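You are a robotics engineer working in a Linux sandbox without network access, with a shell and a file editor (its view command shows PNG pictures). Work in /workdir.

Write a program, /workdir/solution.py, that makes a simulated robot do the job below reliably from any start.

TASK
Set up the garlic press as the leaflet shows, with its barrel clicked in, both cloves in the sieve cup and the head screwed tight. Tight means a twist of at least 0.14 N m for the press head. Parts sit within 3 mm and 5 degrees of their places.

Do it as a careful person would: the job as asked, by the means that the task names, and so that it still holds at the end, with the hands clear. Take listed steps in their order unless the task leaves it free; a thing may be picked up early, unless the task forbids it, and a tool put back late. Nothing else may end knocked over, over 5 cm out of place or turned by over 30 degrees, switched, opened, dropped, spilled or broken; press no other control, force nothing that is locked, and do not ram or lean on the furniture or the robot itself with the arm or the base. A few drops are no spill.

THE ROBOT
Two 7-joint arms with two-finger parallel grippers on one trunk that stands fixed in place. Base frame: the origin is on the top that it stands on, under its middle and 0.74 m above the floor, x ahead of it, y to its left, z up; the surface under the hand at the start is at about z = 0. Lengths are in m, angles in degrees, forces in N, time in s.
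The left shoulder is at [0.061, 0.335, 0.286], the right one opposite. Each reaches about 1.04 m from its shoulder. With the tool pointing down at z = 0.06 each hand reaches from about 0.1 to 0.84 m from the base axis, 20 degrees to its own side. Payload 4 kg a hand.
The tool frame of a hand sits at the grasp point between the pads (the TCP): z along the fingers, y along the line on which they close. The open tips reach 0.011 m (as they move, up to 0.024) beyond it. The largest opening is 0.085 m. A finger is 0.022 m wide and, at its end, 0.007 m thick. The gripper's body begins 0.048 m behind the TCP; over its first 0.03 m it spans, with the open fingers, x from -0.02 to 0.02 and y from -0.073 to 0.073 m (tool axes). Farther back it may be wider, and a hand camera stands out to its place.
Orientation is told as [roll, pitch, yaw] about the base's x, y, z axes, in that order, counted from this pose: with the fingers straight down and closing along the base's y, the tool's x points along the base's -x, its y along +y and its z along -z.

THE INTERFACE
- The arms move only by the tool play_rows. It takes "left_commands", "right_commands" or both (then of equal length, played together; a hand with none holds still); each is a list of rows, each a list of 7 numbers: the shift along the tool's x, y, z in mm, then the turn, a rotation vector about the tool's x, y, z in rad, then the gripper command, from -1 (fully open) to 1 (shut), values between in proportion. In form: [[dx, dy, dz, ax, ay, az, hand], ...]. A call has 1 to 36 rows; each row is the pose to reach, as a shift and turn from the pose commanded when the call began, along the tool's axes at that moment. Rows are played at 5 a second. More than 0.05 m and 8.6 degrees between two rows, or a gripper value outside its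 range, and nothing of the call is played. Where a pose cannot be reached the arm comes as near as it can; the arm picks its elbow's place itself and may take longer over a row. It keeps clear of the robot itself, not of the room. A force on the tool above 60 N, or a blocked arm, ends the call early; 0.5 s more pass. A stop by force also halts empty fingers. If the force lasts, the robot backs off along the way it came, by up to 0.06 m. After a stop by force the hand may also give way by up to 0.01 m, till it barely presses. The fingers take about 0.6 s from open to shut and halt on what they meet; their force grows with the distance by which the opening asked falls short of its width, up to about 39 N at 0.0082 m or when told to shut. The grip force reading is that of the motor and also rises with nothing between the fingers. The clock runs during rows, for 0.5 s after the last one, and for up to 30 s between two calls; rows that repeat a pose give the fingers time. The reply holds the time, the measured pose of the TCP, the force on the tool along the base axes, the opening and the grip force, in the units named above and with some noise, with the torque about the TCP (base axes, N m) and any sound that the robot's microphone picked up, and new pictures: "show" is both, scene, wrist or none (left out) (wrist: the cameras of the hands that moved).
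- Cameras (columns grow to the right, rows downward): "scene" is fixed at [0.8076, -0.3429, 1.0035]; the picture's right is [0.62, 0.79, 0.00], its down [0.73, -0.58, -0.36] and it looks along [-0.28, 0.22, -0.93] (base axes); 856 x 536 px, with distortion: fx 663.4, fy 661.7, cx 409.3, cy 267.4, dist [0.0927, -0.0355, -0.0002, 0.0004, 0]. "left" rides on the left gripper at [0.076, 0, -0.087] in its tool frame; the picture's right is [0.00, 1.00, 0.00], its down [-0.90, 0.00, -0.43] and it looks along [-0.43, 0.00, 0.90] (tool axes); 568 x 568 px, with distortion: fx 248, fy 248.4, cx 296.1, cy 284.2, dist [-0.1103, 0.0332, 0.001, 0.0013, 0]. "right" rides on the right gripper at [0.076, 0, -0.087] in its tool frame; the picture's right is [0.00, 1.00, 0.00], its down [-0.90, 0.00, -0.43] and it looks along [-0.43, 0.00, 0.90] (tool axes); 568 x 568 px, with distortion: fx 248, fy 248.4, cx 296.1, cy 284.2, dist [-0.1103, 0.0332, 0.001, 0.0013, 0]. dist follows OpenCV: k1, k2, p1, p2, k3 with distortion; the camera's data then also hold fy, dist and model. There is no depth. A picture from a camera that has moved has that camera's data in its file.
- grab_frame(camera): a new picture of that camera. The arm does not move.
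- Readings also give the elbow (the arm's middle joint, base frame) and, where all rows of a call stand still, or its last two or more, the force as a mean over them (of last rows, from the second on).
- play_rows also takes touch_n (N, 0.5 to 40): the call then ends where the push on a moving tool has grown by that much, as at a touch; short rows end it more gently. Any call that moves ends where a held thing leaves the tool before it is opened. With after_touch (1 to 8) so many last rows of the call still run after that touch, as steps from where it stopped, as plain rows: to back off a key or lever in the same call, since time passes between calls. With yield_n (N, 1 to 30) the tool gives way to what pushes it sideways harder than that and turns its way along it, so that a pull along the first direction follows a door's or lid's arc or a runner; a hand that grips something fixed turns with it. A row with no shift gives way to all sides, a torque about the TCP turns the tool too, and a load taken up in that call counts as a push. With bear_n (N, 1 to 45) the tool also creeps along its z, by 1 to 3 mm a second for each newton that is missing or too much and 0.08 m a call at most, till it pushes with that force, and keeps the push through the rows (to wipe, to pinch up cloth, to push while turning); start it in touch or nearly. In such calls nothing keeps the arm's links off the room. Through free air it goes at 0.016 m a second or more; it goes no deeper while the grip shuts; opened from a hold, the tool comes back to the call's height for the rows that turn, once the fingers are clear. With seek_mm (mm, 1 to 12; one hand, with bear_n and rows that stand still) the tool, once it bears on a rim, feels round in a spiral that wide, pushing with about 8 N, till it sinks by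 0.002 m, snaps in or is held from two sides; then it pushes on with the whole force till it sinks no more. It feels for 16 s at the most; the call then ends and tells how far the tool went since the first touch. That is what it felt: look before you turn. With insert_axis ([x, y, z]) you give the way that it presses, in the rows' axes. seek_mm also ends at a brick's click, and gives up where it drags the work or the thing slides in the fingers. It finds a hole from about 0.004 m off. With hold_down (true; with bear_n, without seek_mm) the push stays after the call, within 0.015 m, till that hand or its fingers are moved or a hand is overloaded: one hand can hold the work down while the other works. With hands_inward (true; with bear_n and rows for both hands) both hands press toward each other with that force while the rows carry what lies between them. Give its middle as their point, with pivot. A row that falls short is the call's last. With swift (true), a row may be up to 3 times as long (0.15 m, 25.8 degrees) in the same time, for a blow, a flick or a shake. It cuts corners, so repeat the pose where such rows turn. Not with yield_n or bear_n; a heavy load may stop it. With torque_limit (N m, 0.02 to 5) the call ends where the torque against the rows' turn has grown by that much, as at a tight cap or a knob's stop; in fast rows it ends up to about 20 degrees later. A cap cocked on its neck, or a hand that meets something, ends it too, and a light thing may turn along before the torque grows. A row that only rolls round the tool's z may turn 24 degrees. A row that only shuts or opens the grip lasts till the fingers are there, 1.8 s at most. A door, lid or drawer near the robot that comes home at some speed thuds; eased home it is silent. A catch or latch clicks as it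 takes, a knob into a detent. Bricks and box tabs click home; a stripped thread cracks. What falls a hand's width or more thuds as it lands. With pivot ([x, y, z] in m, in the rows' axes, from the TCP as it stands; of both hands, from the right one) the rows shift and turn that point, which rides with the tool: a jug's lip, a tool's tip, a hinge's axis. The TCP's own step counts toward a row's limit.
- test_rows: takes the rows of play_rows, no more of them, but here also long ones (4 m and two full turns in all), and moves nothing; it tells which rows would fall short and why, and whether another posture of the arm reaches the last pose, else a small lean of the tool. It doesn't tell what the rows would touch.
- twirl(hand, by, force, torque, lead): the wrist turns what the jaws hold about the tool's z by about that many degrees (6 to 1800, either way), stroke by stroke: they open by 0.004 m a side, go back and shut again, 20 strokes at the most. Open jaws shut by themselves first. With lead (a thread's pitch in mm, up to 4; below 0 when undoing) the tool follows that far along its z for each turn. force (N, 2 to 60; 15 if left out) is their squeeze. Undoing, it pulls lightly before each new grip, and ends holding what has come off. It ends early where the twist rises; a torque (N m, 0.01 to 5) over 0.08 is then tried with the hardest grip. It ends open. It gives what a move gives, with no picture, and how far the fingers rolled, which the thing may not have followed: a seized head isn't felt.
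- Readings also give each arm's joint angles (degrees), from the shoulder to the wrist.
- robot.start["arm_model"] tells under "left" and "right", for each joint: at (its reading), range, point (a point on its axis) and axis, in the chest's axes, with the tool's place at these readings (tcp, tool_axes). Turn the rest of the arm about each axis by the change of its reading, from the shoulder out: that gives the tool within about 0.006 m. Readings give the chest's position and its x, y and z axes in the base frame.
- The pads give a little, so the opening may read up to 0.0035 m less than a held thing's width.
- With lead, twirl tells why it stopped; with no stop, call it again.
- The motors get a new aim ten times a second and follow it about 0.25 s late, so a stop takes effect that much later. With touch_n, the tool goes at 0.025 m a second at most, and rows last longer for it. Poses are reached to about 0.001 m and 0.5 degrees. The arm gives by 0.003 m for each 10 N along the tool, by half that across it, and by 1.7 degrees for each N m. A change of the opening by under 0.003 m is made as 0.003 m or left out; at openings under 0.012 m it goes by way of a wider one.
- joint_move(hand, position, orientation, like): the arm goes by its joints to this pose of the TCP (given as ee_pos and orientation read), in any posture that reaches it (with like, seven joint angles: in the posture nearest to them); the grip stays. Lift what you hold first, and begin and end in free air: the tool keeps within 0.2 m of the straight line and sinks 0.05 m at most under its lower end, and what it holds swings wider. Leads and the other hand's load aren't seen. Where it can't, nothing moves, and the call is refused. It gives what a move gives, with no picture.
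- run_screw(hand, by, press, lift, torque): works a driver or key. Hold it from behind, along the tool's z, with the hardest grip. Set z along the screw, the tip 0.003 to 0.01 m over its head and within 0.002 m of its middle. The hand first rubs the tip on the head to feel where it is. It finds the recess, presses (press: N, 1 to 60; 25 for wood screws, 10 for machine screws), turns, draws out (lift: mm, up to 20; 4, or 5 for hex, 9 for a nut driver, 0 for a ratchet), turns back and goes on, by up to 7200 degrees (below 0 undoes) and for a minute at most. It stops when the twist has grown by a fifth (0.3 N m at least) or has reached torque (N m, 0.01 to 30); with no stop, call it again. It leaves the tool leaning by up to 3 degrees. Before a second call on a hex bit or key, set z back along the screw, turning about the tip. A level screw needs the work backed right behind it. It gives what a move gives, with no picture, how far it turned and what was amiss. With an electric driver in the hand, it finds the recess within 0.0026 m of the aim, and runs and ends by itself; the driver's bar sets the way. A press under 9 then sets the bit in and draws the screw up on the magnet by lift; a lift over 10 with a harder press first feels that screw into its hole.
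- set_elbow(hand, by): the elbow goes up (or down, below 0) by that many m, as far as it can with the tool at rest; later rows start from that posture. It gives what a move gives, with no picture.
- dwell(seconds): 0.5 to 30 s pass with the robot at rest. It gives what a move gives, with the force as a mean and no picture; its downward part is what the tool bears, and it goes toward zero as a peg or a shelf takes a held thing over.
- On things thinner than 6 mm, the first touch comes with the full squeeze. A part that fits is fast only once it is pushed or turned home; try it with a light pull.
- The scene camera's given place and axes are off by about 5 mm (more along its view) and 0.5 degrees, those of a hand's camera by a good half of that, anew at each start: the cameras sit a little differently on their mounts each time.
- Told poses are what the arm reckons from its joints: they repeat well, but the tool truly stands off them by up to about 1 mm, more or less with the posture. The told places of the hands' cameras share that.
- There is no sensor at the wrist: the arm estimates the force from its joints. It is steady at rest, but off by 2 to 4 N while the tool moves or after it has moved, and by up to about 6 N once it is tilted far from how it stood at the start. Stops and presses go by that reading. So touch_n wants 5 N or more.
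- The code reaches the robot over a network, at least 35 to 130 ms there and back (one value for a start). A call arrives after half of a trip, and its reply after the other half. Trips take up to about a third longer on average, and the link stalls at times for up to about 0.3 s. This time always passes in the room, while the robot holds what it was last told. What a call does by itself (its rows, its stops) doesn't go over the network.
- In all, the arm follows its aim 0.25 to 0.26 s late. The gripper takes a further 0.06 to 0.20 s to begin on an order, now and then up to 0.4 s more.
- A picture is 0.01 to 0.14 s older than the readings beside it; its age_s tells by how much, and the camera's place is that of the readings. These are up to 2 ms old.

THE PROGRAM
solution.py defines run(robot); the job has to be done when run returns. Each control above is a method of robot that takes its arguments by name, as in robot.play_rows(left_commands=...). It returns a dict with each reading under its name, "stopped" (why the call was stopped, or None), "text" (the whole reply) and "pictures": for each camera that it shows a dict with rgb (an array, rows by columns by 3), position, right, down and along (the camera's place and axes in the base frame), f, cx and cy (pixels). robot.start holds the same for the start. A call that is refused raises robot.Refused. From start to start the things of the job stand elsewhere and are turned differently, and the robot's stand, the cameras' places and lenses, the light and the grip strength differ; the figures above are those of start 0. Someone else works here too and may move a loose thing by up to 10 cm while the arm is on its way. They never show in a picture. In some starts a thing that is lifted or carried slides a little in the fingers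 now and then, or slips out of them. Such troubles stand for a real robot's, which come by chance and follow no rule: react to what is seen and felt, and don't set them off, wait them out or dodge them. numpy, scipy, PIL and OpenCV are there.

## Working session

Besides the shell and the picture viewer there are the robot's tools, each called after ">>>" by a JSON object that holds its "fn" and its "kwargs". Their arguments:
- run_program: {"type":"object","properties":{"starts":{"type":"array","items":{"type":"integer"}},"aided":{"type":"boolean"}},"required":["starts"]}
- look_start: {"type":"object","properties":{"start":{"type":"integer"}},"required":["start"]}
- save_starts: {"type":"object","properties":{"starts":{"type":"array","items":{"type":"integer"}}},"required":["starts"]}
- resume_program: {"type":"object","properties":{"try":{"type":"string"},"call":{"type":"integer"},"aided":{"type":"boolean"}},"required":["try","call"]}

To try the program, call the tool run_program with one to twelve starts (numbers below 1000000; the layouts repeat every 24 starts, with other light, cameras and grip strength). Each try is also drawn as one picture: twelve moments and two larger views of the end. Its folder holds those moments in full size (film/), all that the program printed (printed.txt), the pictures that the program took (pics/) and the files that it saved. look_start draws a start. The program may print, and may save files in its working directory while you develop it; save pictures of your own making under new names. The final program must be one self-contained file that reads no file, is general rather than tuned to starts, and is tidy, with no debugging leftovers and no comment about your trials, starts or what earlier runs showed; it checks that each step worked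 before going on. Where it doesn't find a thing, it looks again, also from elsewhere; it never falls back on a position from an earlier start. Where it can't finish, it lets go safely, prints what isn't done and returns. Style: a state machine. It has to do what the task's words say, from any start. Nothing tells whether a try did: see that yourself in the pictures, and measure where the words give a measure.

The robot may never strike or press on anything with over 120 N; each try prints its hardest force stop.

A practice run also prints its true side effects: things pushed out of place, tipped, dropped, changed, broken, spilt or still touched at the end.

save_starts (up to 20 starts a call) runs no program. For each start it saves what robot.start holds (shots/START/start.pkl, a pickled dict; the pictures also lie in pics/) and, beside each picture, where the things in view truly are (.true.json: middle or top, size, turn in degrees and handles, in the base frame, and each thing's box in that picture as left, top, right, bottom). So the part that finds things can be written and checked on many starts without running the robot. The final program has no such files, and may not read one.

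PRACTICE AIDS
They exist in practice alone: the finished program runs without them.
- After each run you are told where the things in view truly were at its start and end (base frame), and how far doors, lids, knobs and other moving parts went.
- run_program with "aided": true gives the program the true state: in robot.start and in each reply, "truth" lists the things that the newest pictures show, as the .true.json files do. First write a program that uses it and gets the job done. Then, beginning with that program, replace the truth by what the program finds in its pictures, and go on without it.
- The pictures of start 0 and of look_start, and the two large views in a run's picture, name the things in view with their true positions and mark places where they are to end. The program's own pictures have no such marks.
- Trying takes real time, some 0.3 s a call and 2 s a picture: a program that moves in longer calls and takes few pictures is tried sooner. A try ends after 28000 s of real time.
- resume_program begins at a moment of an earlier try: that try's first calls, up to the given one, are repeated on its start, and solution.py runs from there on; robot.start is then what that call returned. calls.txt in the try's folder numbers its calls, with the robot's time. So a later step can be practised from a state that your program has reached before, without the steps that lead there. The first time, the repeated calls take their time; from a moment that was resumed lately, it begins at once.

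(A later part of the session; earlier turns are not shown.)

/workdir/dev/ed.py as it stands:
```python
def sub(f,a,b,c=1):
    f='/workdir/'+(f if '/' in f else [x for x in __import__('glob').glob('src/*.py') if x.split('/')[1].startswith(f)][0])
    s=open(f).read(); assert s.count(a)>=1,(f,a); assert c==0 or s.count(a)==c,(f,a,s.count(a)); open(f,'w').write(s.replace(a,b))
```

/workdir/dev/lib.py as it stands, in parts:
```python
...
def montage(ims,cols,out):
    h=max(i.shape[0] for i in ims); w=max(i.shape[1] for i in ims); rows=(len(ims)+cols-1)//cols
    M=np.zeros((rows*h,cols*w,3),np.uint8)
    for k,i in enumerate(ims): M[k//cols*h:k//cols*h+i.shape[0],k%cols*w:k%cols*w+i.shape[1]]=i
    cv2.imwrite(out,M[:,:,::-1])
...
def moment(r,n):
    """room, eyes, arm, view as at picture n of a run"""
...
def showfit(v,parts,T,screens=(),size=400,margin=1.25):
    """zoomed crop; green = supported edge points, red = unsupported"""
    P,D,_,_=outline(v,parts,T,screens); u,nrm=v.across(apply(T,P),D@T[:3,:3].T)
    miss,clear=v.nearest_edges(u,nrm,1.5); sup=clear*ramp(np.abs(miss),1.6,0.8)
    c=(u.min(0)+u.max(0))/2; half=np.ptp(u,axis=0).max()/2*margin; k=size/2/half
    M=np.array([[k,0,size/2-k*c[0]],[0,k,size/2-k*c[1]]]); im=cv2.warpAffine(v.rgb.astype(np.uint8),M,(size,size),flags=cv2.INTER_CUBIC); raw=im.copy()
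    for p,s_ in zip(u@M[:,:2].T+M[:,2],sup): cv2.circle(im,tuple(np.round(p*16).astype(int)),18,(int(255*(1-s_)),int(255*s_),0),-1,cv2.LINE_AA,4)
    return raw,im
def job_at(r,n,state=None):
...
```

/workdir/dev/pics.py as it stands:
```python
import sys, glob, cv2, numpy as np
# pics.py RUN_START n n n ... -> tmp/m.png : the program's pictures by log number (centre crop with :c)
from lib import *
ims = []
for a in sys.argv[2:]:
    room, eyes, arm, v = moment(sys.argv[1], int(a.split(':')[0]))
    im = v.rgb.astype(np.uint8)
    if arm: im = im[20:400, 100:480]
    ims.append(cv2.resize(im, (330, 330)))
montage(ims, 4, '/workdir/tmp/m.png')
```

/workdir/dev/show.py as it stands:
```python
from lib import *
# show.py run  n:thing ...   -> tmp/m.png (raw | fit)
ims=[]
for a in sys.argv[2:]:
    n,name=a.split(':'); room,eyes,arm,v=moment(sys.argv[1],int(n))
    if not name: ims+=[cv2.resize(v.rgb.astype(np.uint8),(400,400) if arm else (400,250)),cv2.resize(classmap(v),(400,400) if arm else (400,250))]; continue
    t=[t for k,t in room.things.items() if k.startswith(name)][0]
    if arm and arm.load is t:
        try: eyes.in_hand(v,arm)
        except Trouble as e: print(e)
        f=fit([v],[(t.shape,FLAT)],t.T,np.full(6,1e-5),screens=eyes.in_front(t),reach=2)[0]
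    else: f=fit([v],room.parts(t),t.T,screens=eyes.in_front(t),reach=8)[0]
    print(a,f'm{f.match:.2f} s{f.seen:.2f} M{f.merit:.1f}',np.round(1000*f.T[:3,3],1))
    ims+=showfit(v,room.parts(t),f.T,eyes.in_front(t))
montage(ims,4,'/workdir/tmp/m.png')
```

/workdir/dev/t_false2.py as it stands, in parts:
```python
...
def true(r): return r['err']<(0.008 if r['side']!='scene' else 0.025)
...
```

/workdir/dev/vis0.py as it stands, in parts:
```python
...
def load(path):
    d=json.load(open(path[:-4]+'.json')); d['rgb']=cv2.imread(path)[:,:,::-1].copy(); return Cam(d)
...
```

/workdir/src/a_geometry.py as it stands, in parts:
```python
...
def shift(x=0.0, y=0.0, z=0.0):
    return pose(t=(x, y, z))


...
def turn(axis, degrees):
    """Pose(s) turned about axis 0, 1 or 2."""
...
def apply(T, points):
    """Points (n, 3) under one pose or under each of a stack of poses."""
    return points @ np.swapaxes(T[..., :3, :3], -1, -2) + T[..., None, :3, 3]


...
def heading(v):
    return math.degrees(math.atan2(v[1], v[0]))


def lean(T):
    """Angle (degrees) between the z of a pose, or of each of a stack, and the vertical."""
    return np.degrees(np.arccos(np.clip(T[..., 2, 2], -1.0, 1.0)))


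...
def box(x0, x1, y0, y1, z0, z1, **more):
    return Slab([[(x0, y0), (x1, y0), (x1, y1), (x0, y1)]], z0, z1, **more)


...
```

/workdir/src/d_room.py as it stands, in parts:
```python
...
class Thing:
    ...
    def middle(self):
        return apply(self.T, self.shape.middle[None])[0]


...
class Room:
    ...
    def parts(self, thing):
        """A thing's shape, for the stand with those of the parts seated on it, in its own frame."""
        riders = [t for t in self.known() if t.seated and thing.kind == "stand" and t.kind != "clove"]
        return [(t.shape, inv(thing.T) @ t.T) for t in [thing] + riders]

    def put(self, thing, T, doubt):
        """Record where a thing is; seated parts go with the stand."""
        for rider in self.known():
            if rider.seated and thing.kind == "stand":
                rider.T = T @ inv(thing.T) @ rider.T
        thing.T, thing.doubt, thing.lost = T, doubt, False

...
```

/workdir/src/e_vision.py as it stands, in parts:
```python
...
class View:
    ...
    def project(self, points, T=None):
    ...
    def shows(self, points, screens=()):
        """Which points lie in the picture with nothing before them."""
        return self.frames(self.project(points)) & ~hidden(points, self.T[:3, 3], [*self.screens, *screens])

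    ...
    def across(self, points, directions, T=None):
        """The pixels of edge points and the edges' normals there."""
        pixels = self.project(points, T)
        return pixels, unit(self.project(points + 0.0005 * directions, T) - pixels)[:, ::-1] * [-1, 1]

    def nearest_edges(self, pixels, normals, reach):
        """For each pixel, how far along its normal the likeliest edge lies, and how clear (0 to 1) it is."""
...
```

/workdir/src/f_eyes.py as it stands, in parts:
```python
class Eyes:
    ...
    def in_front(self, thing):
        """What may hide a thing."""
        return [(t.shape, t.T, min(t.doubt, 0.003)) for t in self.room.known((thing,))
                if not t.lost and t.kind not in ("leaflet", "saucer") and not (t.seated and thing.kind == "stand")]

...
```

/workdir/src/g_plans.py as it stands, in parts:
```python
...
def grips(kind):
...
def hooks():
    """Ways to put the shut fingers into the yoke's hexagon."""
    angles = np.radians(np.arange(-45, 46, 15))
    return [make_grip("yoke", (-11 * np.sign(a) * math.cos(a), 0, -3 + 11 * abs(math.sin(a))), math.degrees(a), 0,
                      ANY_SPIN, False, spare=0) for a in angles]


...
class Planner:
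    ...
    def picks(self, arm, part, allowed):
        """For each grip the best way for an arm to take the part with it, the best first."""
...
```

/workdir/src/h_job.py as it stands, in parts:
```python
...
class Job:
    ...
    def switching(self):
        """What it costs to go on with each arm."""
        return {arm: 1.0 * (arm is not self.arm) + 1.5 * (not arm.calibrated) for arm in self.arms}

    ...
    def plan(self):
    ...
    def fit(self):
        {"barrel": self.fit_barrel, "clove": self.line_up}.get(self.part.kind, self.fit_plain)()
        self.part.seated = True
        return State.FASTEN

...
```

>>> {"fn": "run_program", "kwargs": {"starts": [104,105,106,107], "aided": false}}

```text
start 104: the program ran to its end; ended at 444 s after 248 calls; force stops 0; side effects: none; picture: runs/043_start104/film.png
truly, at the start (base frame, m): press stand middle [0.508, -0.172, 0.044], turned 104.0 degrees; steel catch cup middle [0.672, -0.221, 0.016], turned 162.0 degrees; press yoke middle [0.705, -0.061, 0.005], turned 124.0 degrees; steel sieve cup middle [0.915, -0.207, 0.022], turned 34.0 degrees; plump garlic clove middle [0.297, -0.164, 0.011], turned 15.0 degrees; plump garlic clove middle [0.332, -0.15, 0.011], turned 31.0 degrees; brass barrel middle [0.541, -0.024, 0.029], turned 166.0 degrees; press head middle [0.704, -0.319, 0.027], turned -81.0 degrees; leaflet middle [0.45, 0.197, 0.133], turned -8.0 degrees; white saucer middle [0.316, -0.157, 0.008], turned 22.0 degrees
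truly, at the end (base frame, m): press stand middle [0.508, -0.172, 0.044], turned 104.0 degrees; steel catch cup middle [0.508, -0.172, 0.031], turned 145.0 degrees; press yoke middle [0.508, -0.172, 0.075], turned 104.0 degrees; steel sieve cup middle [0.508, -0.173, 0.083], turned 79.0 degrees; plump garlic clove middle [0.5, -0.171, 0.07], turned 156.0 degrees; plump garlic clove middle [0.517, -0.174, 0.071], turned 4.0 degrees; brass barrel middle [0.508, -0.172, 0.087], turned 102.0 degrees; press head middle [0.508, -0.172, 0.14], turned 103.0 degrees
The garlic press is set up.
calls 248 robot 444s cpu 98s wall 547s

start 105: the program ran to its end; ended at 524 s after 270 calls; force stops 0; side effects: none; picture: runs/043_start105/film.png
truly, at the start (base frame, m): press stand middle [0.226, 0.09, 0.044], turned -93.0 degrees; steel catch cup middle [0.103, 0.041, 0.016], turned 174.0 degrees; press yoke middle [0.364, -0.171, 0.005], turned -98.0 degrees; steel sieve cup middle [0.362, 0.17, 0.022], turned 178.0 degrees; plump garlic clove middle [0.196, 0.291, 0.011], turned -97.0 degrees; plump garlic clove middle [0.196, 0.253, 0.011], turned -81.0 degrees; brass barrel middle [0.142, -0.075, 0.029], turned 176.0 degrees; press head middle [0.245, -0.279, 0.027], turned 42.0 degrees; leaflet middle [0.556, 0.125, 0.133], turned -81.0 degrees; white saucer middle [0.196, 0.271, 0.008], turned -89.0 degrees
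truly, at the end (base frame, m): press stand middle [0.237, 0.023, 0.044], turned -94.0 degrees; steel catch cup middle [0.237, 0.023, 0.031], turned 126.0 degrees; press yoke middle [0.237, 0.023, 0.075], turned -94.0 degrees; brass barrel middle [0.237, 0.023, 0.087], turned -156.0 degrees; press head middle [0.237, 0.023, 0.14], turned 83.0 degrees
14:inspect: the views of the stand don't agree
203:grasp: the head slipped out of the fingers
The garlic press is set up.
calls 270 robot 524s cpu 141s wall 629s

start 106: the program ran to its end; ended at 529 s after 277 calls; force stops 0; side effects: none; picture: runs/043_start106/film.png
truly, at the start (base frame, m): press stand middle [0.135, 0.008, 0.044], turned -82.0 degrees; steel catch cup middle [0.283, 0.081, 0.016], turned -130.0 degrees; press yoke middle [0.36, -0.102, 0.005], turned 86.0 degrees; steel sieve cup middle [0.362, -0.329, 0.022], turned 155.0 degrees; plump garlic clove middle [0.216, 0.28, 0.011], turned -65.0 degrees; plump garlic clove middle [0.236, 0.248, 0.011], turned -49.0 degrees; brass barrel middle [0.286, -0.239, 0.029], turned -99.0 degrees; press head middle [0.075, -0.149, 0.027], turned 66.0 degrees; leaflet middle [0.548, 0.005, 0.133], turned -85.0 degrees; white saucer middle [0.227, 0.262, 0.008], turned -58.0 degrees
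truly, at the end (base frame, m): press stand middle [0.135, 0.008, 0.044], turned -82.0 degrees; press yoke middle [0.135, 0.008, 0.075], turned 98.0 degrees; brass barrel middle [0.135, 0.008, 0.087], turned -84.0 degrees; press head middle [0.135, 0.008, 0.14], turned -83.0 degrees
46:approach: the yoke isn't seen before the hand
The garlic press is set up.
calls 277 robot 529s cpu 116s wall 625s

start 107: the program ran to its end; ended at 263 s after 109 calls; force stops 0; side effects: none; picture: runs/043_start107/film.png
truly, at the start (base frame, m): press stand middle [0.55, -0.236, 0.044], turned -81.0 degrees; steel catch cup middle [0.342, -0.003, 0.016], turned 19.0 degrees; press yoke middle [0.898, -0.05, 0.005], turned 75.0 degrees; steel sieve cup middle [0.784, -0.253, 0.022], turned -116.0 degrees; plump garlic clove middle [0.307, -0.18, 0.011], turned 21.0 degrees; plump garlic clove middle [0.34, -0.163, 0.011], turned 36.0 degrees; brass barrel middle [0.602, -0.005, 0.029], turned -89.0 degrees; press head middle [0.706, -0.105, 0.027], turned 168.0 degrees; leaflet middle [0.537, 0.209, 0.133], turned 16.0 degrees; white saucer middle [0.325, -0.171, 0.008], turned 28.0 degrees
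truly, at the end (base frame, m): press stand middle [0.55, -0.236, 0.044], turned -81.0 degrees; steel catch cup middle [0.55, -0.236, 0.031], turned -62.0 degrees; press yoke middle [0.773, 0.011, 0.005], turned 93.0 degrees; steel sieve cup middle [0.784, -0.253, 0.022], turned -116.0 degrees; plump garlic clove middle [0.307, -0.18, 0.011], turned 21.0 degrees; plump garlic clove middle [0.34, -0.163, 0.011], turned 36.0 degrees; brass barrel middle [0.602, -0.005, 0.029], turned -89.0 degrees; press head middle [0.706, -0.105, 0.027], turned 168.0 degrees
44:plan: there is no way to take the yoke
49:plan: there is no way to take the yoke
54:plan: there is no way to take the yoke
59:plan: there is no way to take the yoke
91:plan: there is no way to take the yoke
96:plan: there is no way to take the yoke
101:plan: there is no way to take the yoke
108:plan: there is no way to take the yoke
Not done: the yoke is not in place; the barrel is not in place; the sieve cup is not in place; the first clove is not in place; the second clove is not in place; the head is not in place; the barrel is not clicked in; the head is not tight. Last trouble: there is no way to take the yoke
calls 109 robot 263s cpu 68s wall 251s
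```

```bash
cd /workdir; cat dev/lg.sh; dev/lg.sh 43_107 0 109 'joint|follow stand' | cut -c1-150 | grep -vE "^\S+ +\S+ +(play_|pic)" | tail -110
```

```text
#!/bin/bash
# lg.sh run from to [regex to drop]
f=$(ls -d /workdir/runs/$(printf %03d ${1%%_*})_start$( [[ $1 == *_* ]] && echo ${1##*_} || echo '*' ) | head -1)/log.txt
awk -v a=$2 -v b=$3 '{n=substr($0,2,index($0,"]")-2); split(n,x," "); if (x[1]+0>=a && x[1]+0<=b) print}' $f | grep -vE "${4:-XXXX}" | sed -E 's/^\[ *([0-9]+) +[0-9.]+\] +/\1 /; s/, /,/g; s/ true tilt/ tt/' | cut -c1-210
40 measure catch cup ['m0.90 s1.00 M7.5 (-0.1,-0.1,0.0) lean0.0 yaw0.0'] 
40 STATE NEXT catch cup
40 STATE INSPECT yoke
42 pic left
42 search yoke m0.89 s1.00 M5.0 (898.2,-50.4,5.0) lean0.0 yaw75.4
42 STATE PLAN yoke
44 pic left
44 TROUBLE plan Trouble('there is no way to take the yoke')
44 STATE RECOVER yoke
45 play_ l 3  [587.7,161.4,339.5] [0.2,5.2,150.1] F [0.8,-0.4,0.4] Mz -0.12 w 0.0853 0.1 q7 13.1 
45 STATE NEXT yoke
45 STATE INSPECT yoke
47 pic left
47 search yoke m0.84 s1.00 M4.5 (898.0,-50.7,5.0) lean0.0 yaw75.4
47 STATE PLAN yoke
49 pic left
49 TROUBLE plan Trouble('there is no way to take the yoke')
49 STATE RECOVER yoke
50 play_ l 3  [587.1,131.9,339.0] [0.2,4.9,-150.1] F [2.5,0.7,0.7] Mz -0.14 w 0.0853 0.0 q7 -52.0 
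50 STATE NEXT yoke
50 STATE INSPECT yoke
52 pic left
52 search yoke m0.85 s1.00 M4.7 (898.0,-50.1,5.0) lean0.0 yaw75.5
52 STATE PLAN yoke
54 pic left
54 TROUBLE plan Trouble('there is no way to take the yoke')
54 STATE RECOVER yoke
55 play_ l 3  [523.3,146.6,323.4] [0.1,19.9,-180.0] F [1.8,-0.4,1.1] Mz 0.09 w 0.0853 0.1 q7 -30.7 
55 STATE NEXT yoke
55 STATE INSPECT yoke
57 pic left
57 search yoke m0.90 s1.00 M5.1 (898.2,-50.6,5.0) lean0.0 yaw75.4
57 STATE PLAN yoke
59 pic left
59 TROUBLE plan Trouble('there is no way to take the yoke')
59 STATE RECOVER yoke
60 play_ l 3  [605.5,175.4,339.1] [-0.1,4.9,105.1] F [1.3,-0.6,0.2] Mz -0.14 w 0.0853 0.0 q7 60.7 
60 STATE NEXT yoke
60 STATE INSPECT yoke
62 pic left
62 search yoke m0.89 s1.00 M5.1 (898.4,-51.7,5.0) lean0.0 yaw75.5
62 STATE PLAN yoke
62 plan right w0 a30 tilt30 c3.0+1.6 STAGE (754.5,18.3,5.0) lean0.0 yaw75.5
66 pic right
66 follow yoke True m0.88 s0.94 M4.1 (907.1,-44.6,5.0) lean0.0 yaw75.6 d1.0 
68 pic right
71 pic right
73 pic right
73 follow yoke True m0.92 s0.82 M3.8 (896.8,-48.1,5.0) lean0.0 yaw76.6 d1.0 
73 follow yoke None m0.00 s0.00 M0.0 (898.4,-51.7,5.0) lean0.0 yaw75.5 d1.0 
73 follow yoke None m0.00 s0.00 M0.0 (898.4,-51.7,5.0) lean0.0 yaw75.5 d1.0 
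73 follow yoke None m0.00 s0.00 M0.0 (898.4,-51.7,5.0) lean0.0 yaw75.5 d1.0 
73 calibrated [ 0.28 -0.73  3.77  0.22  0.36 -0.01] m0.81 s1.00 M31.4
73 STATE NEXT yoke
73 STATE INSPECT yoke
76 pic right
76 search yoke m0.91 s1.00 M5.1 (898.4,-49.4,5.0) lean0.0 yaw75.6
76 STATE PLAN yoke
76 plan right w0 a30 tilt30 c2.3+1.6 STAGE (754.2,19.9,5.0) lean0.0 yaw75.6
76 STATE APPROACH yoke
78 play_ r 3  [852.6,-62.8,106.4] [-0.3,29.9,-164.6] F [1.3,-1.1,1.4] Mz 0.12 w 0.0 39.9 q7 -4.7 
79 play_ r 2  [852.4,-61.1,106.3] [0.1,30.3,-164.4] F [1.2,-1.0,1.8] Mz 0.08 w 0.0 39.5 q7 -5.0 
80 pic right
80 follow yoke True m0.90 s0.89 M4.6 (898.2,-49.7,5.0) lean0.0 yaw75.6 d0.9 
81 play_ r 4  [876.6,-56.7,63.4] [0.4,29.9,-164.3] F [1.4,-0.2,1.5] Mz 0.05 w 0.0 39.8 q7 -4.7 
82 pic right
82 follow yoke True m0.87 s0.72 M3.5 (898.3,-50.0,5.0) lean0.0 yaw75.6 d0.7 
82 STATE GRASP yoke
83 play_ r 2  [881.3,-54.6,52.1] [-0.5,29.9,-164.7] F [1.8,-0.9,0.9] Mz 0.2 w 0.0 39.7 q7 -4.3 
84 play_ r 3 {'touch_n': 9} [895.5,-50.6,28.7] [0.2,30.0,-164.0] F [1.7,-0.8,0.5] Mz 0.31 w 0.0 39.8 q7 -3.9 
84 STATE DRAG yoke
85 play_ r 17 {'touch_n': 15} [752.7,19.1,30.2] [0.2,30.1,-164.0] F [2.7,-2.5,4.4] Mz 0.29 w 0.0 39.3 q7 -17.6 
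85 STATE RELEASE yoke
86 play_ r 3  [752.9,19.2,29.7] [0.2,30.2,-164.5] F [3.0,-1.9,3.7] Mz 0.28 w 0.0 39.2 q7 -18.2 
87 play_ r 5  [723.5,11.4,80.5] [0.2,30.1,-164.5] F [2.6,1.1,1.5] Mz 0.09 w 0.0 40.2 q7 -18.6 
87 STATE NEXT yoke
87 STATE INSPECT yoke
89 pic right
89 search yoke m0.88 s1.00 M5.2 (772.4,10.9,5.0) lean0.0 yaw93.4
89 STATE PLAN yoke
91 pic right
91 TROUBLE plan Trouble('there is no way to take the yoke')
91 STATE RECOVER yoke
92 play_ r 3  [560.9,66.4,316.3] [0.3,20.0,-119.9] F [1.3,-0.4,1.1] Mz 0.02 w 0.0853 0.2 q7 27.6 
92 STATE NEXT yoke
92 STATE INSPECT yoke
94 pic right
94 search yoke m0.90 s1.00 M5.2 (772.2,11.1,5.0) lean0.0 yaw93.4
94 STATE PLAN yoke
96 pic right
96 TROUBLE plan Trouble('there is no way to take the yoke')
96 STATE RECOVER yoke
97 play_ r 3  [605.6,54.4,316.5] [0.0,19.8,-90.1] F [2.2,-1.0,0.9] Mz 0.02 w 0.0853 0.0 q7 62.0 
97 STATE NEXT yoke
97 STATE INSPECT yoke
99 pic right
99 search yoke m0.88 s1.00 M4.9 (772.4,11.0,5.0) lean0.0 yaw93.5
99 STATE PLAN yoke
101 pic right
101 TROUBLE plan Trouble('there is no way to take the yoke')
101 STATE RECOVER yoke
102 play_ r 3  [643.3,4.8,285.7] [0.0,35.1,-75.0] F [0.2,-0.2,0.1] Mz 0.11 w 0.0853 0.1 q7 85.5 
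102 STATE NEXT yoke
102 STATE INSPECT yoke
104 pic right
104 search yoke m0.89 s1.00 M4.9 (772.3,11.4,5.0) lean0.0 yaw93.5
104 STATE PLAN yoke
108 pic left
108 TROUBLE plan Trouble('there is no way to take the yoke')
108 STATE FINISH yoke
```

View /workdir/runs/043_start107/film.png

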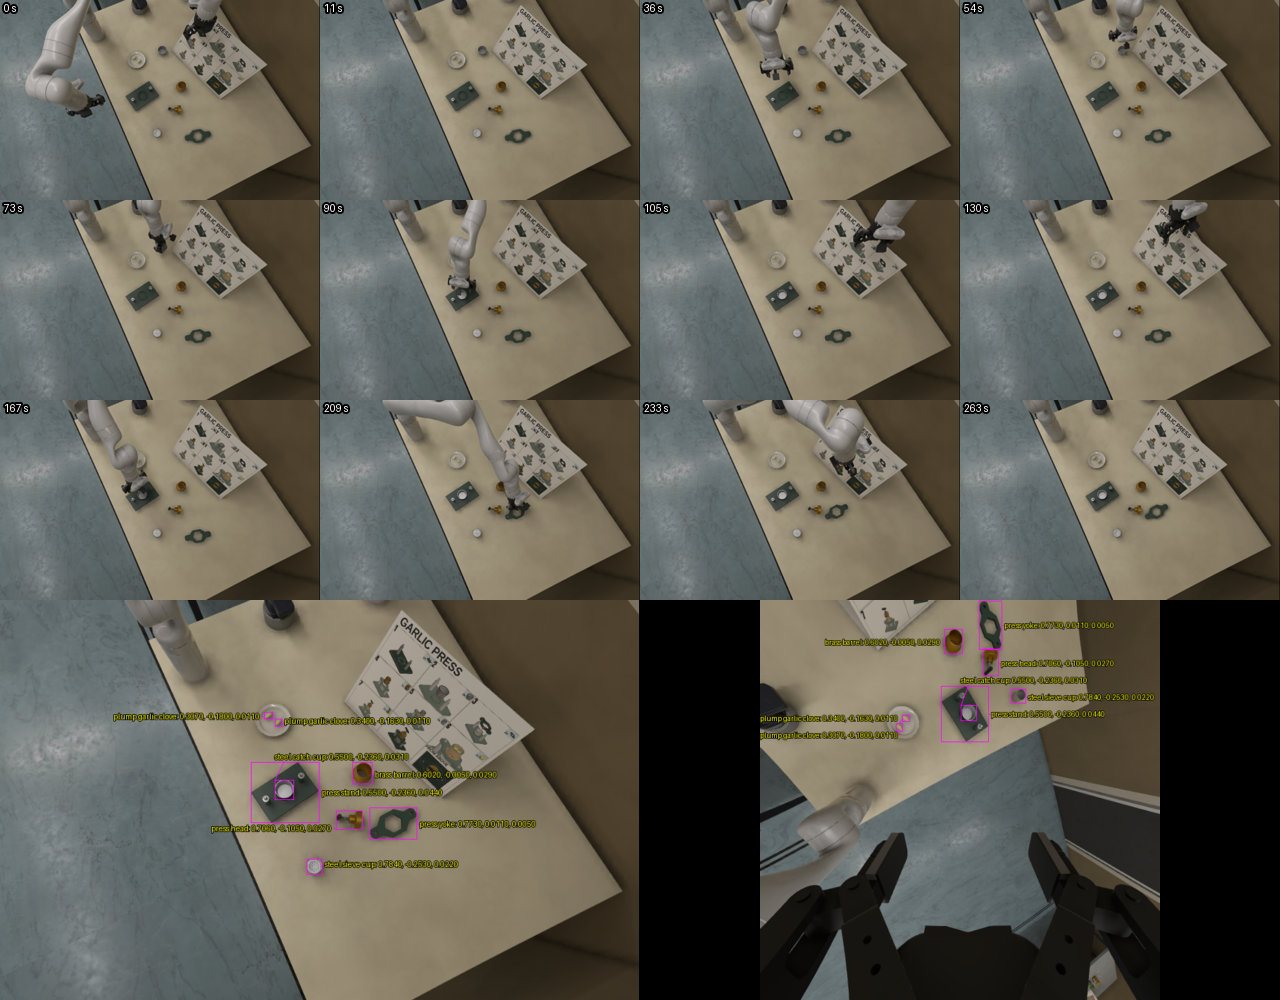

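```bash
cd /workdir && grep -n "def " dev/lib.py && cat > tmp/d1.py <<'E'
from lib import *
for n in (42,62,89):
    job=job_at('43_107',n,'plan'); room=job.room
    print(n,{k:(np.round(t.middle()[:2],3).tolist(),round(t.doubt*1000,1)) for k,t in room.things.items() if t.T is not None and not t.seated}, round(heading(room.things['leaflet'].T[:3,0]),1))
for n in (44,49,54,59,91,96,101,108):
    room,eyes,view=moment('43_107',n)[:3]
    lf=room.things['leaflet']
    view.screens=[s for s in view.screens if s[0] is not lf.shape]
    f=fit([view],room.parts(lf),lf.T,screens=eyes.in_front(lf),reach=14)[0]
    print(n,np.round(apply(f.T,lf.shape.middle[None])[0],4),round(heading(f.T[:3,0]),1),np.round(f[1:],2))
E
dev/py tmp/d1.py; dev/py dev/show.py 43_107 44:leaflet 49:leaflet 54:leaflet 91:leaflet 96:leaflet 108:leaflet
```

```text
6:def start(n): return pickle.load(open(f'/workdir/shots/{n}/start.pkl','rb'))
7:def loadpic(path):
10:def truth(n):
22:def true_pose(name,t):
30:    def __init__(s,st): s.start=st
31:def montage(ims,cols,out):
36:def classmap(v):
42:def wrist_view(path,opening=85,extra=()):
48:def overlay(im,v,shape,T,col=(255,0,0),k=1):
51:def robot_screens(st,cam):
59:def true_room(n,doubt=0.001):
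70:def set_q(arm,q): arm.q=np.array(q,float); arm.T=arm.chain.forward(arm.q[None])[0][0]
72:def rundir(r): return r if '/' in str(r) else glob.glob(f'/workdir/runs/{int(str(r).split("_")[0]):03d}_start{str(r).split("_")[1] if "_" in str(r) else "*"}')[0]
73:def looks(r): return pickle.load(open(rundir(r)+'/looks.pkl','rb'))
74:def picfile(r,n):
76:def moment(r,n):
85:def showfit(v,parts,T,screens=(),size=400,margin=1.25):
93:def job_at(r,n,state=None):
97:    def live(x):
42 {'leaflet': ([0.534, 0.201], np.float64(26.2)), 'stand': ([0.55, -0.237], np.float64(0.9)), 'saucer': ([0.324, -0.171], np.float64(2.1)), 'yoke': ([0.898, -0.05], np.float64(1.0)), 'barrel': ([0.602, -0.005], np.float64(2.0)), 'sieve cup': ([0.784, -0.253], np.float64(1.6)), 'head': ([0.707, -0.104], np.float64(1.9)), 'first clove': ([0.306, -0.179], np.float64(1.5)), 'second clove': ([0.34, -0.162], np.float64(1.3))} 16.1
62 {'leaflet': ([0.534, 0.201], np.float64(26.2)), 'stand': ([0.55, -0.237], np.float64(0.9)), 'saucer': ([0.324, -0.171], np.float64(2.1)), 'yoke': ([0.898, -0.052], np.float64(1.0)), 'barrel': ([0.602, -0.005], np.float64(2.0)), 'sieve cup': ([0.784, -0.253], np.float64(2.4)), 'head': ([0.705, -0.107], np.float64(1.3)), 'first clove': ([0.306, -0.179], np.float64(1.5)), 'second clove': ([0.34, -0.162], np.float64(1.3))} 16.1
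89 {'leaflet': ([0.534, 0.201], np.float64(26.2)), 'stand': ([0.55, -0.236], np.float64(0.8)), 'saucer': ([0.325, -0.172], np.float64(1.8)), 'yoke': ([0.772, 0.011], np.float64(0.9)), 'barrel': ([0.6, -0.006], np.float64(2.2)), 'sieve cup': ([0.785, -0.251], np.float64(2.0)), 'head': ([0.706, -0.106], np.float64(0.9)), 'first clove': ([0.307, -0.182], np.float64(1.9)), 'second clove': ([0.34, -0.164], np.float64(1.7))} 16.1
44:leaflet m0.00 s0.00 M0.0 [534.  199.5   0. ]Traceback (most recent call last):
  File "/workdir/tmp/d1.py", line 8, in <module>
    view.screens=[s for s in view.screens if s[0] is not lf.shape]
                             ^^^^^^^^^^^^
AttributeError: 'Arm' object has no attribute 'screens'
Traceback (most recent call last):
  File "/workdir/dev/show.py", line 14, in <module>
    ims+=showfit(v,room.parts(t),f.T,eyes.in_front(t))
         ~~~~~~~^^^^^^^^^^^^^^^^^^^^^^^^^^^^^^^^^^^^^^
  File "/workdir/dev/lib.py", line 88, in showfit
    miss,clear=v.nearest_edges(u,nrm,1.5); sup=clear*ramp(np.abs(miss),1.6,0.8)
               ~~~~~~~~~~~~~~~^^^^^^^^^^^
  File "/workdir/src/e_vision.py", line 116, in nearest_edges
    values = sum(sample(self.detail, line + k * beside) for k in (-1, 0, 1)) / 3
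             ~~~^^^^^^^^^^^^^^^^^^^^^^^^^^^^^^^^^^^^^^^^^^^^^^^^^^^^^^^^^^^^
  File "/workdir/src/e_vision.py", line 116, in <genexpr>
    values = sum(sample(self.detail, line + k * beside) for k in (-1, 0, 1)) / 3
                 ~~~~~~^^^^^^^^^^^^^^^^^^^^^^^^^^^^^^^^
  File "/workdir/src/e_vision.py", line 24, in sample
    values = cv2.remap(image, flat, None, cv2.INTER_LINEAR, borderMode=cv2.BORDER_REPLICATE)
cv2.error: OpenCV(4.12.0) /io/opencv/modules/imgproc/src/imgwarp.cpp:1703: error: (-215:Assertion failed) !_map1.empty() in function 'remap'
```

```bash
cd /workdir && sed -n 72,110p dev/lib.py; dev/py dev/pics.py 43_107 44 49 54 91 96 108
```

```text
def rundir(r): return r if '/' in str(r) else glob.glob(f'/workdir/runs/{int(str(r).split("_")[0]):03d}_start{str(r).split("_")[1] if "_" in str(r) else "*"}')[0]
def looks(r): return pickle.load(open(rundir(r)+'/looks.pkl','rb'))
def picfile(r,n):
    d=rundir(r); return [f for f in sorted(glob.glob(d+'/pics/*.png'),key=lambda f:int(f.split('/')[-1].split('_')[0])) if '/000_' not in f][looks(r)[n]['order']-len(looks(r))]
def moment(r,n):
    """room, eyes, arm, view as at picture n of a run"""
    d=rundir(r); L=looks(r)[n]; st=pickle.load(open(d+'/calls.pkl','rb'))[0][2]
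    rb=FakeRobot(st); arms=[Arm(rb,s,None) for s in('left','right')]; room=Room(arms)
    for k,t in L['things'].items(): room.things[k].__dict__.update(t)
    for a,x in zip(arms,L['arms']): a.__dict__.update(x); a.load=x['load'] and room.things[x['load']]
    arm={'left':arms[0],'right':arms[1]}.get(L['side'])
    v=View(loadpic(picfile(r,n)),L['T'],room.screens(arm)); v.error=L['error']; v.truth=L['truth']
    return room,Eyes(rb,room),arm,v
def showfit(v,parts,T,screens=(),size=400,margin=1.25):
    """zoomed crop; green = supported edge points, red = unsupported"""
    P,D,_,_=outline(v,parts,T,screens); u,nrm=v.across(apply(T,P),D@T[:3,:3].T)
    miss,clear=v.nearest_edges(u,nrm,1.5); sup=clear*ramp(np.abs(miss),1.6,0.8)
    c=(u.min(0)+u.max(0))/2; half=np.ptp(u,axis=0).max()/2*margin; k=size/2/half
    M=np.array([[k,0,size/2-k*c[0]],[0,k,size/2-k*c[1]]]); im=cv2.warpAffine(v.rgb.astype(np.uint8),M,(size,size),flags=cv2.INTER_CUBIC); raw=im.copy()
    for p,s_ in zip(u@M[:,:2].T+M[:,2],sup): cv2.circle(im,tuple(np.round(p*16).astype(int)),18,(int(255*(1-s_)),int(255*s_),0),-1,cv2.LINE_AA,4)
    return raw,im
def job_at(r,n,state=None):
    d=rundir(r); st=pickle.load(open(d+'/calls.pkl','rb'))[0][2]
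    snap=[x for x in pickle.load(open(d+'/snaps.pkl','rb')) if x[0]==n and (not state or x[1]==state)][0]
    job=Job(FakeRobot(st)); dd=pickle.loads(snap[2])
    def live(x):
        if isinstance(x, tuple) and x and isinstance(x[0], str):
            if x[0] == '@arm': return next(a for a in job.arms if a.side == x[1])
            if x[0] == '@thing': return job.things[x[1]]
            if x[0] == '@nt': return globals()[x[1]](*[live(v) for v in x[2]])
            if x[0] == '@counter': return Counter({live(k): v for k, v in x[1]})
        return [live(v) for v in x] if isinstance(x, list) else x
    for o, f in [(job, dd['job']), (job.planner, dd['planner']), *zip(job.arms, dd['arms']), *((job.things[k], f) for k, f in dd['things'].items())]:
        o.__dict__.update({k: live(v) for k, v in f.items()})
    return job
```

View /workdir/tmp/m.png

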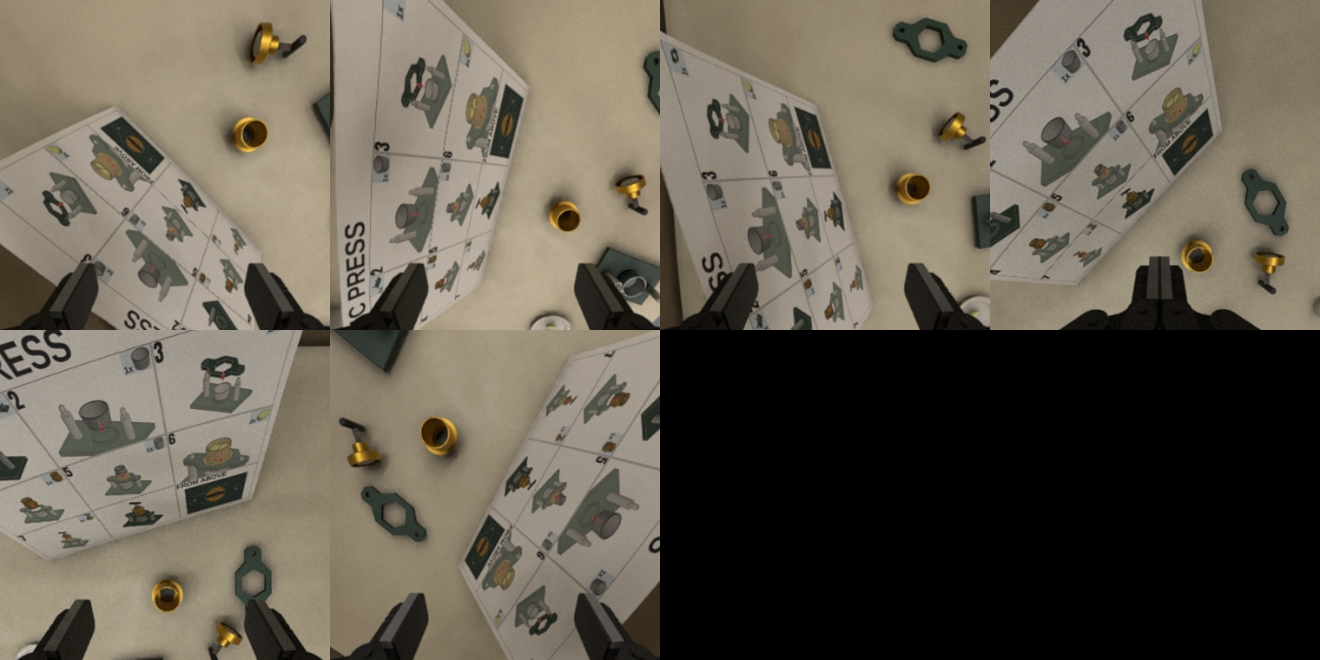

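```bash
cd /workdir && cat > tmp/d1.py <<'E'
from lib import *
ims=[]
for n in (44,49,54,59,91,96,101,108):
    room,eyes,arm,view=moment('43_107',n)
    lf=room.things['leaflet']
    view.screens=[s for s in view.screens if s[0] is not lf.shape]
    f=fit([view],room.parts(lf),lf.T,screens=eyes.in_front(lf),reach=14)[0]
    print(n,np.round(apply(f.T,lf.shape.middle[None])[0],4),round(heading(f.T[:3,0]),1),np.round(f[1:],2))
    ims.append(showfit(view,room.parts(lf),f.T,eyes.in_front(lf),margin=1.1)[1])
montage(ims,4,'tmp/m.png')
E
dev/py tmp/d1.py
```

```text
44 [0.5385 0.2073 0.1323] 15.7 [0.65 0.48 0.73 1.62]
49 [0.5373 0.205  0.1323] 16.4 [0.51 0.34 0.75 1.05]
54 [0.5381 0.2069 0.1323] 15.8 [0.63 0.25 0.79 1.64]
59 [0.5403 0.2044 0.1323] 17.0 [0.67 0.54 0.8  1.84]
91 [0.5373 0.2046 0.1323] 16.4 [0.53 0.34 0.74 1.13]
96 [0.5388 0.2054 0.1323] 17.3 [0.63 0.49 0.68 1.41]
101 [0.5396 0.2056 0.1323] 17.2 [0.66 0.4  0.67 1.5 ]
108 [0.5397 0.2056 0.1323] 16.0 [0.67 0.27 0.73 1.69]
```

View /workdir/tmp/m.png

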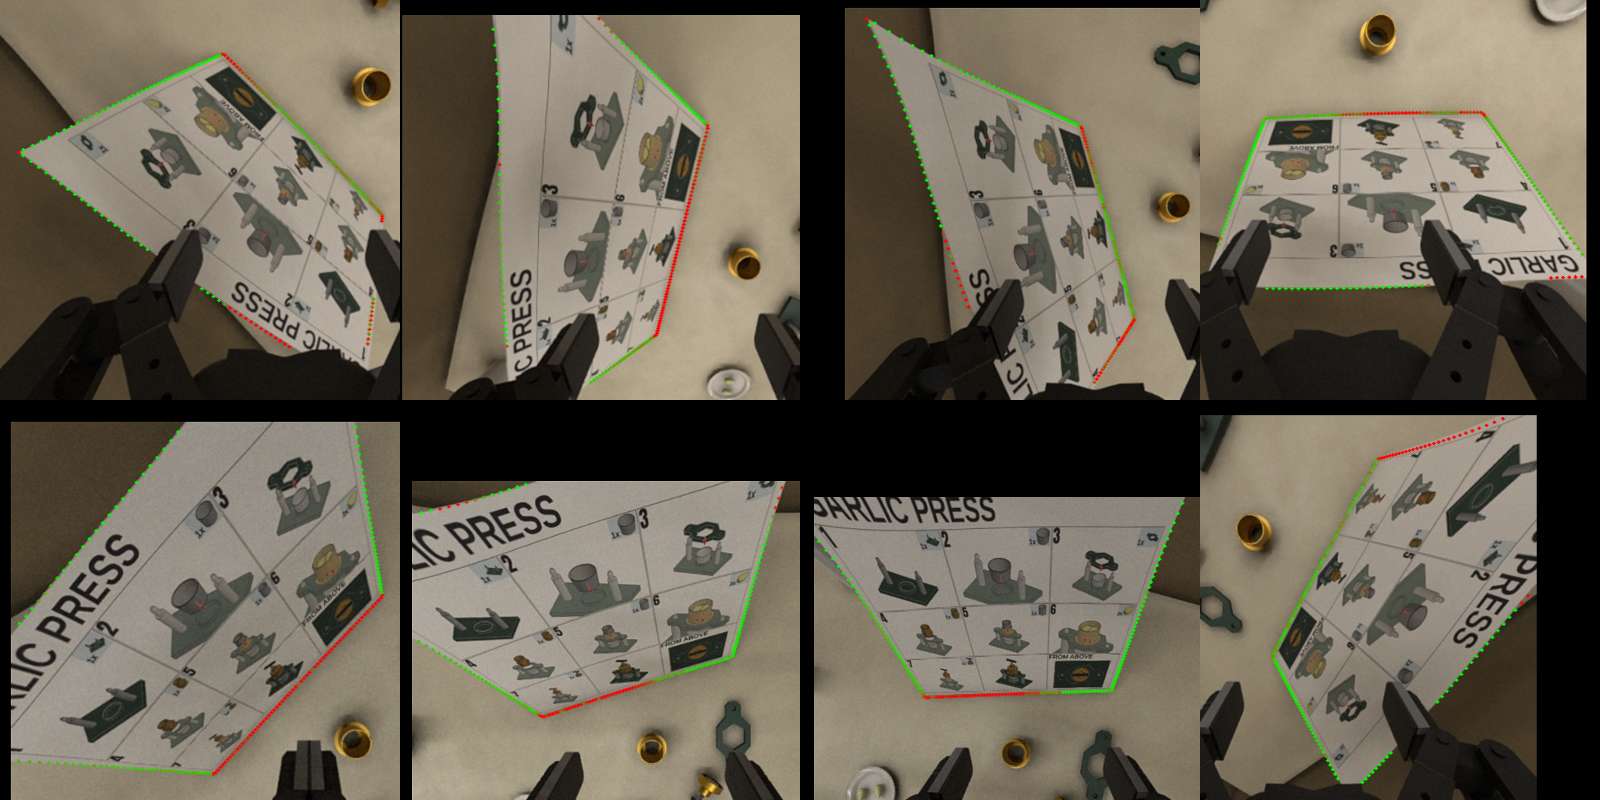

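```bash
cd /workdir && cat > tmp/d2.py <<'E'
from lib import *
from scipy.optimize import least_squares
V=[]
for n in (44,49,54,59,91,96,101,108):
    room,eyes,arm,view=moment('43_107',n)
    lf=room.things['leaflet']
    view.screens=[s for s in view.screens if s[0] is not lf.shape]
    V.append((view,eyes.in_front(lf)))
def model(p):
    hw,L,ln,z0=p[3:7]
    T=shift(p[0],p[1])@turn(2,p[2])
    at=T@shift(y=-0.093,z=z0)@turn(0,-ln)
    s=np.linspace(0.03,0.97,40)
    e=[(np.c_[(2*s-1)*hw,0*s,0*s],[1,0,0]),(np.c_[(2*s-1)*hw,0*s,0*s+L],[1,0,0]),(np.c_[0*s-hw,0*s,s*L],[0,0,1]),(np.c_[0*s+hw,0*s,s*L],[0,0,1])]
    return apply(at,np.vstack([a for a,_ in e])),np.vstack([np.tile(d,(40,1)) for _,d in e])@at[:3,:3].T
p=np.array([0.538,0.205,16.3,0.21,0.306,30,0.0])
for reach in (8,6,4,4,3,3):
    P,D=model(p); obs=[]
    for v,sc in V:
        ok=v.shows(P,sc); u,nrm=v.across(P[ok],D[ok]); m,c=v.nearest_edges(u,nrm,reach)
        obs.append((v,ok,u+m[:,None]*nrm,nrm,c))
    def res(p):
        P,_=model(p); return np.concatenate([c*np.sum((v.project(P[ok])-u)*nrm,1) for v,ok,u,nrm,c in obs])
    r=least_squares(res,p,loss='cauchy',f_scale=0.7,x_scale=[.001,.001,.1,.001,.001,.1,.001]); p=r.x
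    print(np.round(p,4),np.median(np.abs(r.fun)))
E
dev/py tmp/d2.py; python - <<'E'
import json,glob
for f in sorted(glob.glob('/workdir/shots/11/pics/*scene*.true.json'))+sorted(glob.glob('/workdir/shots/2/pics/*scene*.true.json')):
    d=json.load(open(f)); 
    d=d if isinstance(d,list) else d.get('things',d)
    print([t for t in d if 'leaf' in t['name']])
E
```

```text
[ 0.5371  0.2061 16.4166  0.2121  0.304  29.7666  0.0008] 0.372466928825121
[ 0.5372  0.206  16.4281  0.212   0.304  29.7581  0.001 ] 0.3374157075489291
[ 0.5372  0.2059 16.4007  0.212   0.3039 29.7965  0.0011] 0.30590499830134954
[ 0.5372  0.2059 16.3987  0.212   0.3039 29.7991  0.0011] 0.3077140007879068
[ 0.5372  0.2058 16.3849  0.2119  0.304  29.801   0.0011] 0.3091557172044035
[ 0.5372  0.2058 16.3858  0.2119  0.3039 29.8042  0.0011] 0.31108037409867323
[{'name': 'leaflet', 'centre': [0.537, 0.209, 0.133], 'size': [0.42, 0.193, 0.265], 'yaw': 16.0, 'tilt': 0, 'foot_top_z': [0.0, 0.265], 'box': [488, 56, 739, 319]}]
[{'name': 'leaflet', 'centre': [0.514, 0.024, 0.133], 'size': [0.42, 0.193, 0.265], 'yaw': -77.0, 'tilt': 0, 'foot_top_z': [0.0, 0.265], 'box': [282, 3, 506, 162]}]
```

```bash
cd /workdir && cat > tmp/t2.py <<'E'
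from ed import sub
sub('b','box(-210, 210, 0, 1, 0, 306, at=shift(y=-0.093) @ turn(0, -30))','box(-212, 212, 0, 1, 0, 304, at=shift(0, -0.093, 0.001) @ turn(0, -29.8))')
sub('b','(62, 260)]], -210, 210,','(62, 260)]], -212, 212,')
E
dev/py tmp/t2.py; dev/py tmp/d1.py; grep -E "yoke" tmp/p.txt | cut -c1-170;  grep -vE "yoke|head" tmp/p.txt | grep -E -- "->" | cut -c1-170; sed -n 59,70p dev/lib.py
```

```text
44 [0.5368 0.2075 0.1324] 16.1 [0.82 0.73 0.73 2.27]
49 [0.5353 0.2072 0.1324] 16.2 [0.77 0.7  0.74 2.08]
54 [0.5366 0.2075 0.1324] 16.2 [0.77 0.72 0.78 2.22]
59 [0.5373 0.2065 0.1324] 16.3 [0.83 0.79 0.79 2.48]
91 [0.5361 0.2073 0.1324] 16.4 [0.83 0.77 0.73 2.32]
96 [0.536  0.2071 0.1324] 16.5 [0.84 0.78 0.68 2.17]
101 [0.537  0.2077 0.1324] 16.4 [0.88 0.84 0.67 2.25]
108 [0.5381 0.2063 0.1324] 16.4 [0.76 0.72 0.72 2.01]
yoke 22 44 9 1.7
0 yoke         r w72 a0 z-3.5 tilt0 c1.6+0.9 SEAT 1.0s
1 yoke         r w72 a0 z-3.5 tilt0 c1.6+0.8 SEAT 0.1s
2 yoke         r w72 a15 z-0.7 tilt15 c2.2+0.8 SEAT 0.2s
3 yoke         r w72 a0 z-3.5 tilt0 c1.6+0.5 SEAT 0.2s
4 yoke         r w72 a15 z-0.7 tilt15 c2.5+0.6 SEAT 0.2s
5 yoke         r w72 a15 z-0.7 tilt15 c2.6+0.8 SEAT 0.2s
6 yoke         r w0 a30 z2.5 tilt30 c2.4+1.0 (0.80,-0.03) lean0 0.3s -> r w72 a30 z2.0 tilt30 c2.7+1.2 SEAT 0.2s
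7 yoke         r w72 a0 z-3.5 tilt0 c1.8+0.8 SEAT 0.2s
8 yoke         r w72 a0 z-3.5 tilt0 c1.8+0.7 SEAT 0.1s
9 yoke         r w72 a0 z-3.5 tilt0 c1.8+0.6 SEAT 0.2s
10 yoke         l w32 a0 z-3.5 tilt0 c3.2+0.9 SEAT 0.3s
11 yoke         r w0 a30 z2.5 tilt30 c2.5+1.6 (0.75,0.02) lean0 1.6s -> r w72 a30 z2.0 tilt30 c2.7+0.7 SEAT 0.2s
12 yoke         l w72 a0 z-3.5 tilt0 c1.7+0.5 SEAT 0.1s
13 yoke         r w72 a15 z-0.7 tilt15 c2.1+0.5 SEAT 0.2s
14 yoke         r w72 a0 z-3.5 tilt0 c1.7+0.7 SEAT 0.2s
15 yoke         l w72 a15 z-0.7 tilt15 c2.4+1.0 SEAT 0.3s
16 yoke         r w72 a0 z-3.5 tilt0 c1.7+0.5 SEAT 0.1s
17 yoke         r w72 a0 z-3.5 tilt0 c1.5+0.6 SEAT 0.1s
18 yoke         r w72 a0 z-3.5 tilt0 c1.7+0.5 SEAT 0.2s
19 yoke         r w72 a45 z4.3 tilt45 c3.3+4.2 (0.54,-0.02) lean0 1.7s -> r w72 a0 z-3.5 tilt0 c1.5+0.2 SEAT 0.2s
20 yoke         r w0 a15 z-0.2 tilt15 c2.0+1.0 (0.69,-0.09) lean0 1.1s -> r w72 a0 z-3.5 tilt0 c1.7+0.5 SEAT 0.2s
21 yoke         r w72 a0 z-3.5 tilt0 c1.5+0.2 SEAT 0.2s
22 yoke         r w72 a0 z-3.5 tilt0 c2.4+0.8 SEAT 0.2s
23 yoke         r w72 a0 z-3.5 tilt0 c1.7+1.0 SEAT 0.2s
4 barrel       r w47 a45 z35.3 tilt45 c2.1+1.4 (0.14,-0.18) lean0 0.7s -> l w47 a0 z27.5 tilt0 c1.4+0.9 SEAT 0.2s
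def true_room(n,doubt=0.001):
    st=start(n); rb=FakeRobot(st); arms=[Arm(rb,s,None) for s in('left','right')]; room=Room(arms)
    tr={}
    for m in (n%24,n%24+24):
        if m<40: tr.update(truth(m))
    for k,t in tr.items():
        T=true_pose(k,t)
        if 'clove' in k: T[2,3]=0.0112
        else: T[2,3]-=apply(T,room.things[k].shape.points)[:,2].min()
        room.put(room.things[k],T,0.01 if k=='leaflet' else doubt)
    return room
def set_q(arm,q): arm.q=np.array(q,float); arm.T=arm.chain.forward(arm.q[None])[0][0]
```

```bash
cd /workdir && cat > tmp/t2.py <<'E'
from ed import sub
sub('f','if found.match > 0.75 and found.seen > 0.3:','if found.match > 0.6 and found.firm > 0.4 and found.seen > 0.3:')
E
dev/py tmp/t2.py; cat > tmp/d3.py <<'E'
from lib import *
def show(r): return None if r[0] is None else (r[0].arm.side, round(r[0].grip.width*1000), round(180-lean(r[0].grip.at)), round(r[0].cost,1), round(r[1].cost,1), r[1].seats, np.round(r[1].target[:2,3],3).tolist())
for n in (42,89):
  for mode in ('asis','leaf','leaf-nohead'):
    job=job_at('43_107',n,'plan'); room=job.room; P=job.planner; P.failed=[]; y=room.things['yoke']
    if 'leaf' in mode: room.put(room.things['leaflet'],shift(0.5372,0.2058)@turn(2,16.4),0.004)
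    if 'nohead' in mode: room.things['head'].T=None
    t=time.time(); print(n,mode,show(P.plan(y,job.switching())),round(time.time()-t,1))
    for arm in room.arms:
        print('   ',arm.side,'grips',[(round(p.grip.width*1000),round(180-lean(p.grip.at))) for p in P.picks(arm,y,grips('yoke'))],'hooks',[round(180-lean(p.grip.at)) for p in P.picks(arm,y,hooks())])
print([(round(g.width*1000),round(180-lean(g.at)),g.seats) for g in grips('yoke')],[(round(180-lean(g.at)),len(g.spins)) for g in hooks()])
E
dev/py tmp/d3.py
```

```text
42 asis None 4.0
    left grips [] hooks []
    right grips [] hooks [30, 45, 45, 30]
42 leaf None 3.4
    left grips [] hooks [45, 45]
    right grips [] hooks [30, 45, 45, 30]
42 leaf-nohead ('left', 0, 45, np.float64(2.3), 1.6, False, [0.739, -0.034]) 0.6
    left grips [] hooks [45, 45]
    right grips [] hooks [30, 45, 45, 30]
89 asis None 2.1
    left grips [] hooks [15, 30, 30, 45, 15, 45]
    right grips [] hooks [15, 30, 30, 15, 45, 45]
89 leaf ('left', 72, 30, np.float64(2.7), np.float64(0.6), True, [0.55, -0.236]) 0.1
    left grips [(72, 30), (72, 30), (32, 30)] hooks [15, 30, 15, 30, 45, 45]
    right grips [] hooks [15, 30, 30, 15, 45, 45]
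89 leaf-nohead ('left', 72, 30, np.float64(2.7), np.float64(0.6), True, [0.55, -0.236]) 0.1
    left grips [(72, 30), (72, 30), (32, 30)] hooks [15, 30, 15, 30, 45, 45]
    right grips [(32, 45), (32, 45)] hooks [15, 30, 30, 15, 45, 45]
[(72, 60, False), (32, 60, False), (72, 45, False), (32, 45, False), (32, 45, False), (72, 30, True), (32, 30, False), (72, 15, True), (32, 15, True), (72, 0, True), (32, 0, True), (32, 0, True), (72, 15, True), (32, 15, True), (72, 30, True), (32, 30, False), (32, 30, False), (72, 45, False), (32, 45, False), (32, 45, False), (72, 60, False), (32, 60, False)] [(45, 24), (30, 24), (15, 24), (0, 24), (15, 24), (30, 24), (45, 24)]
```

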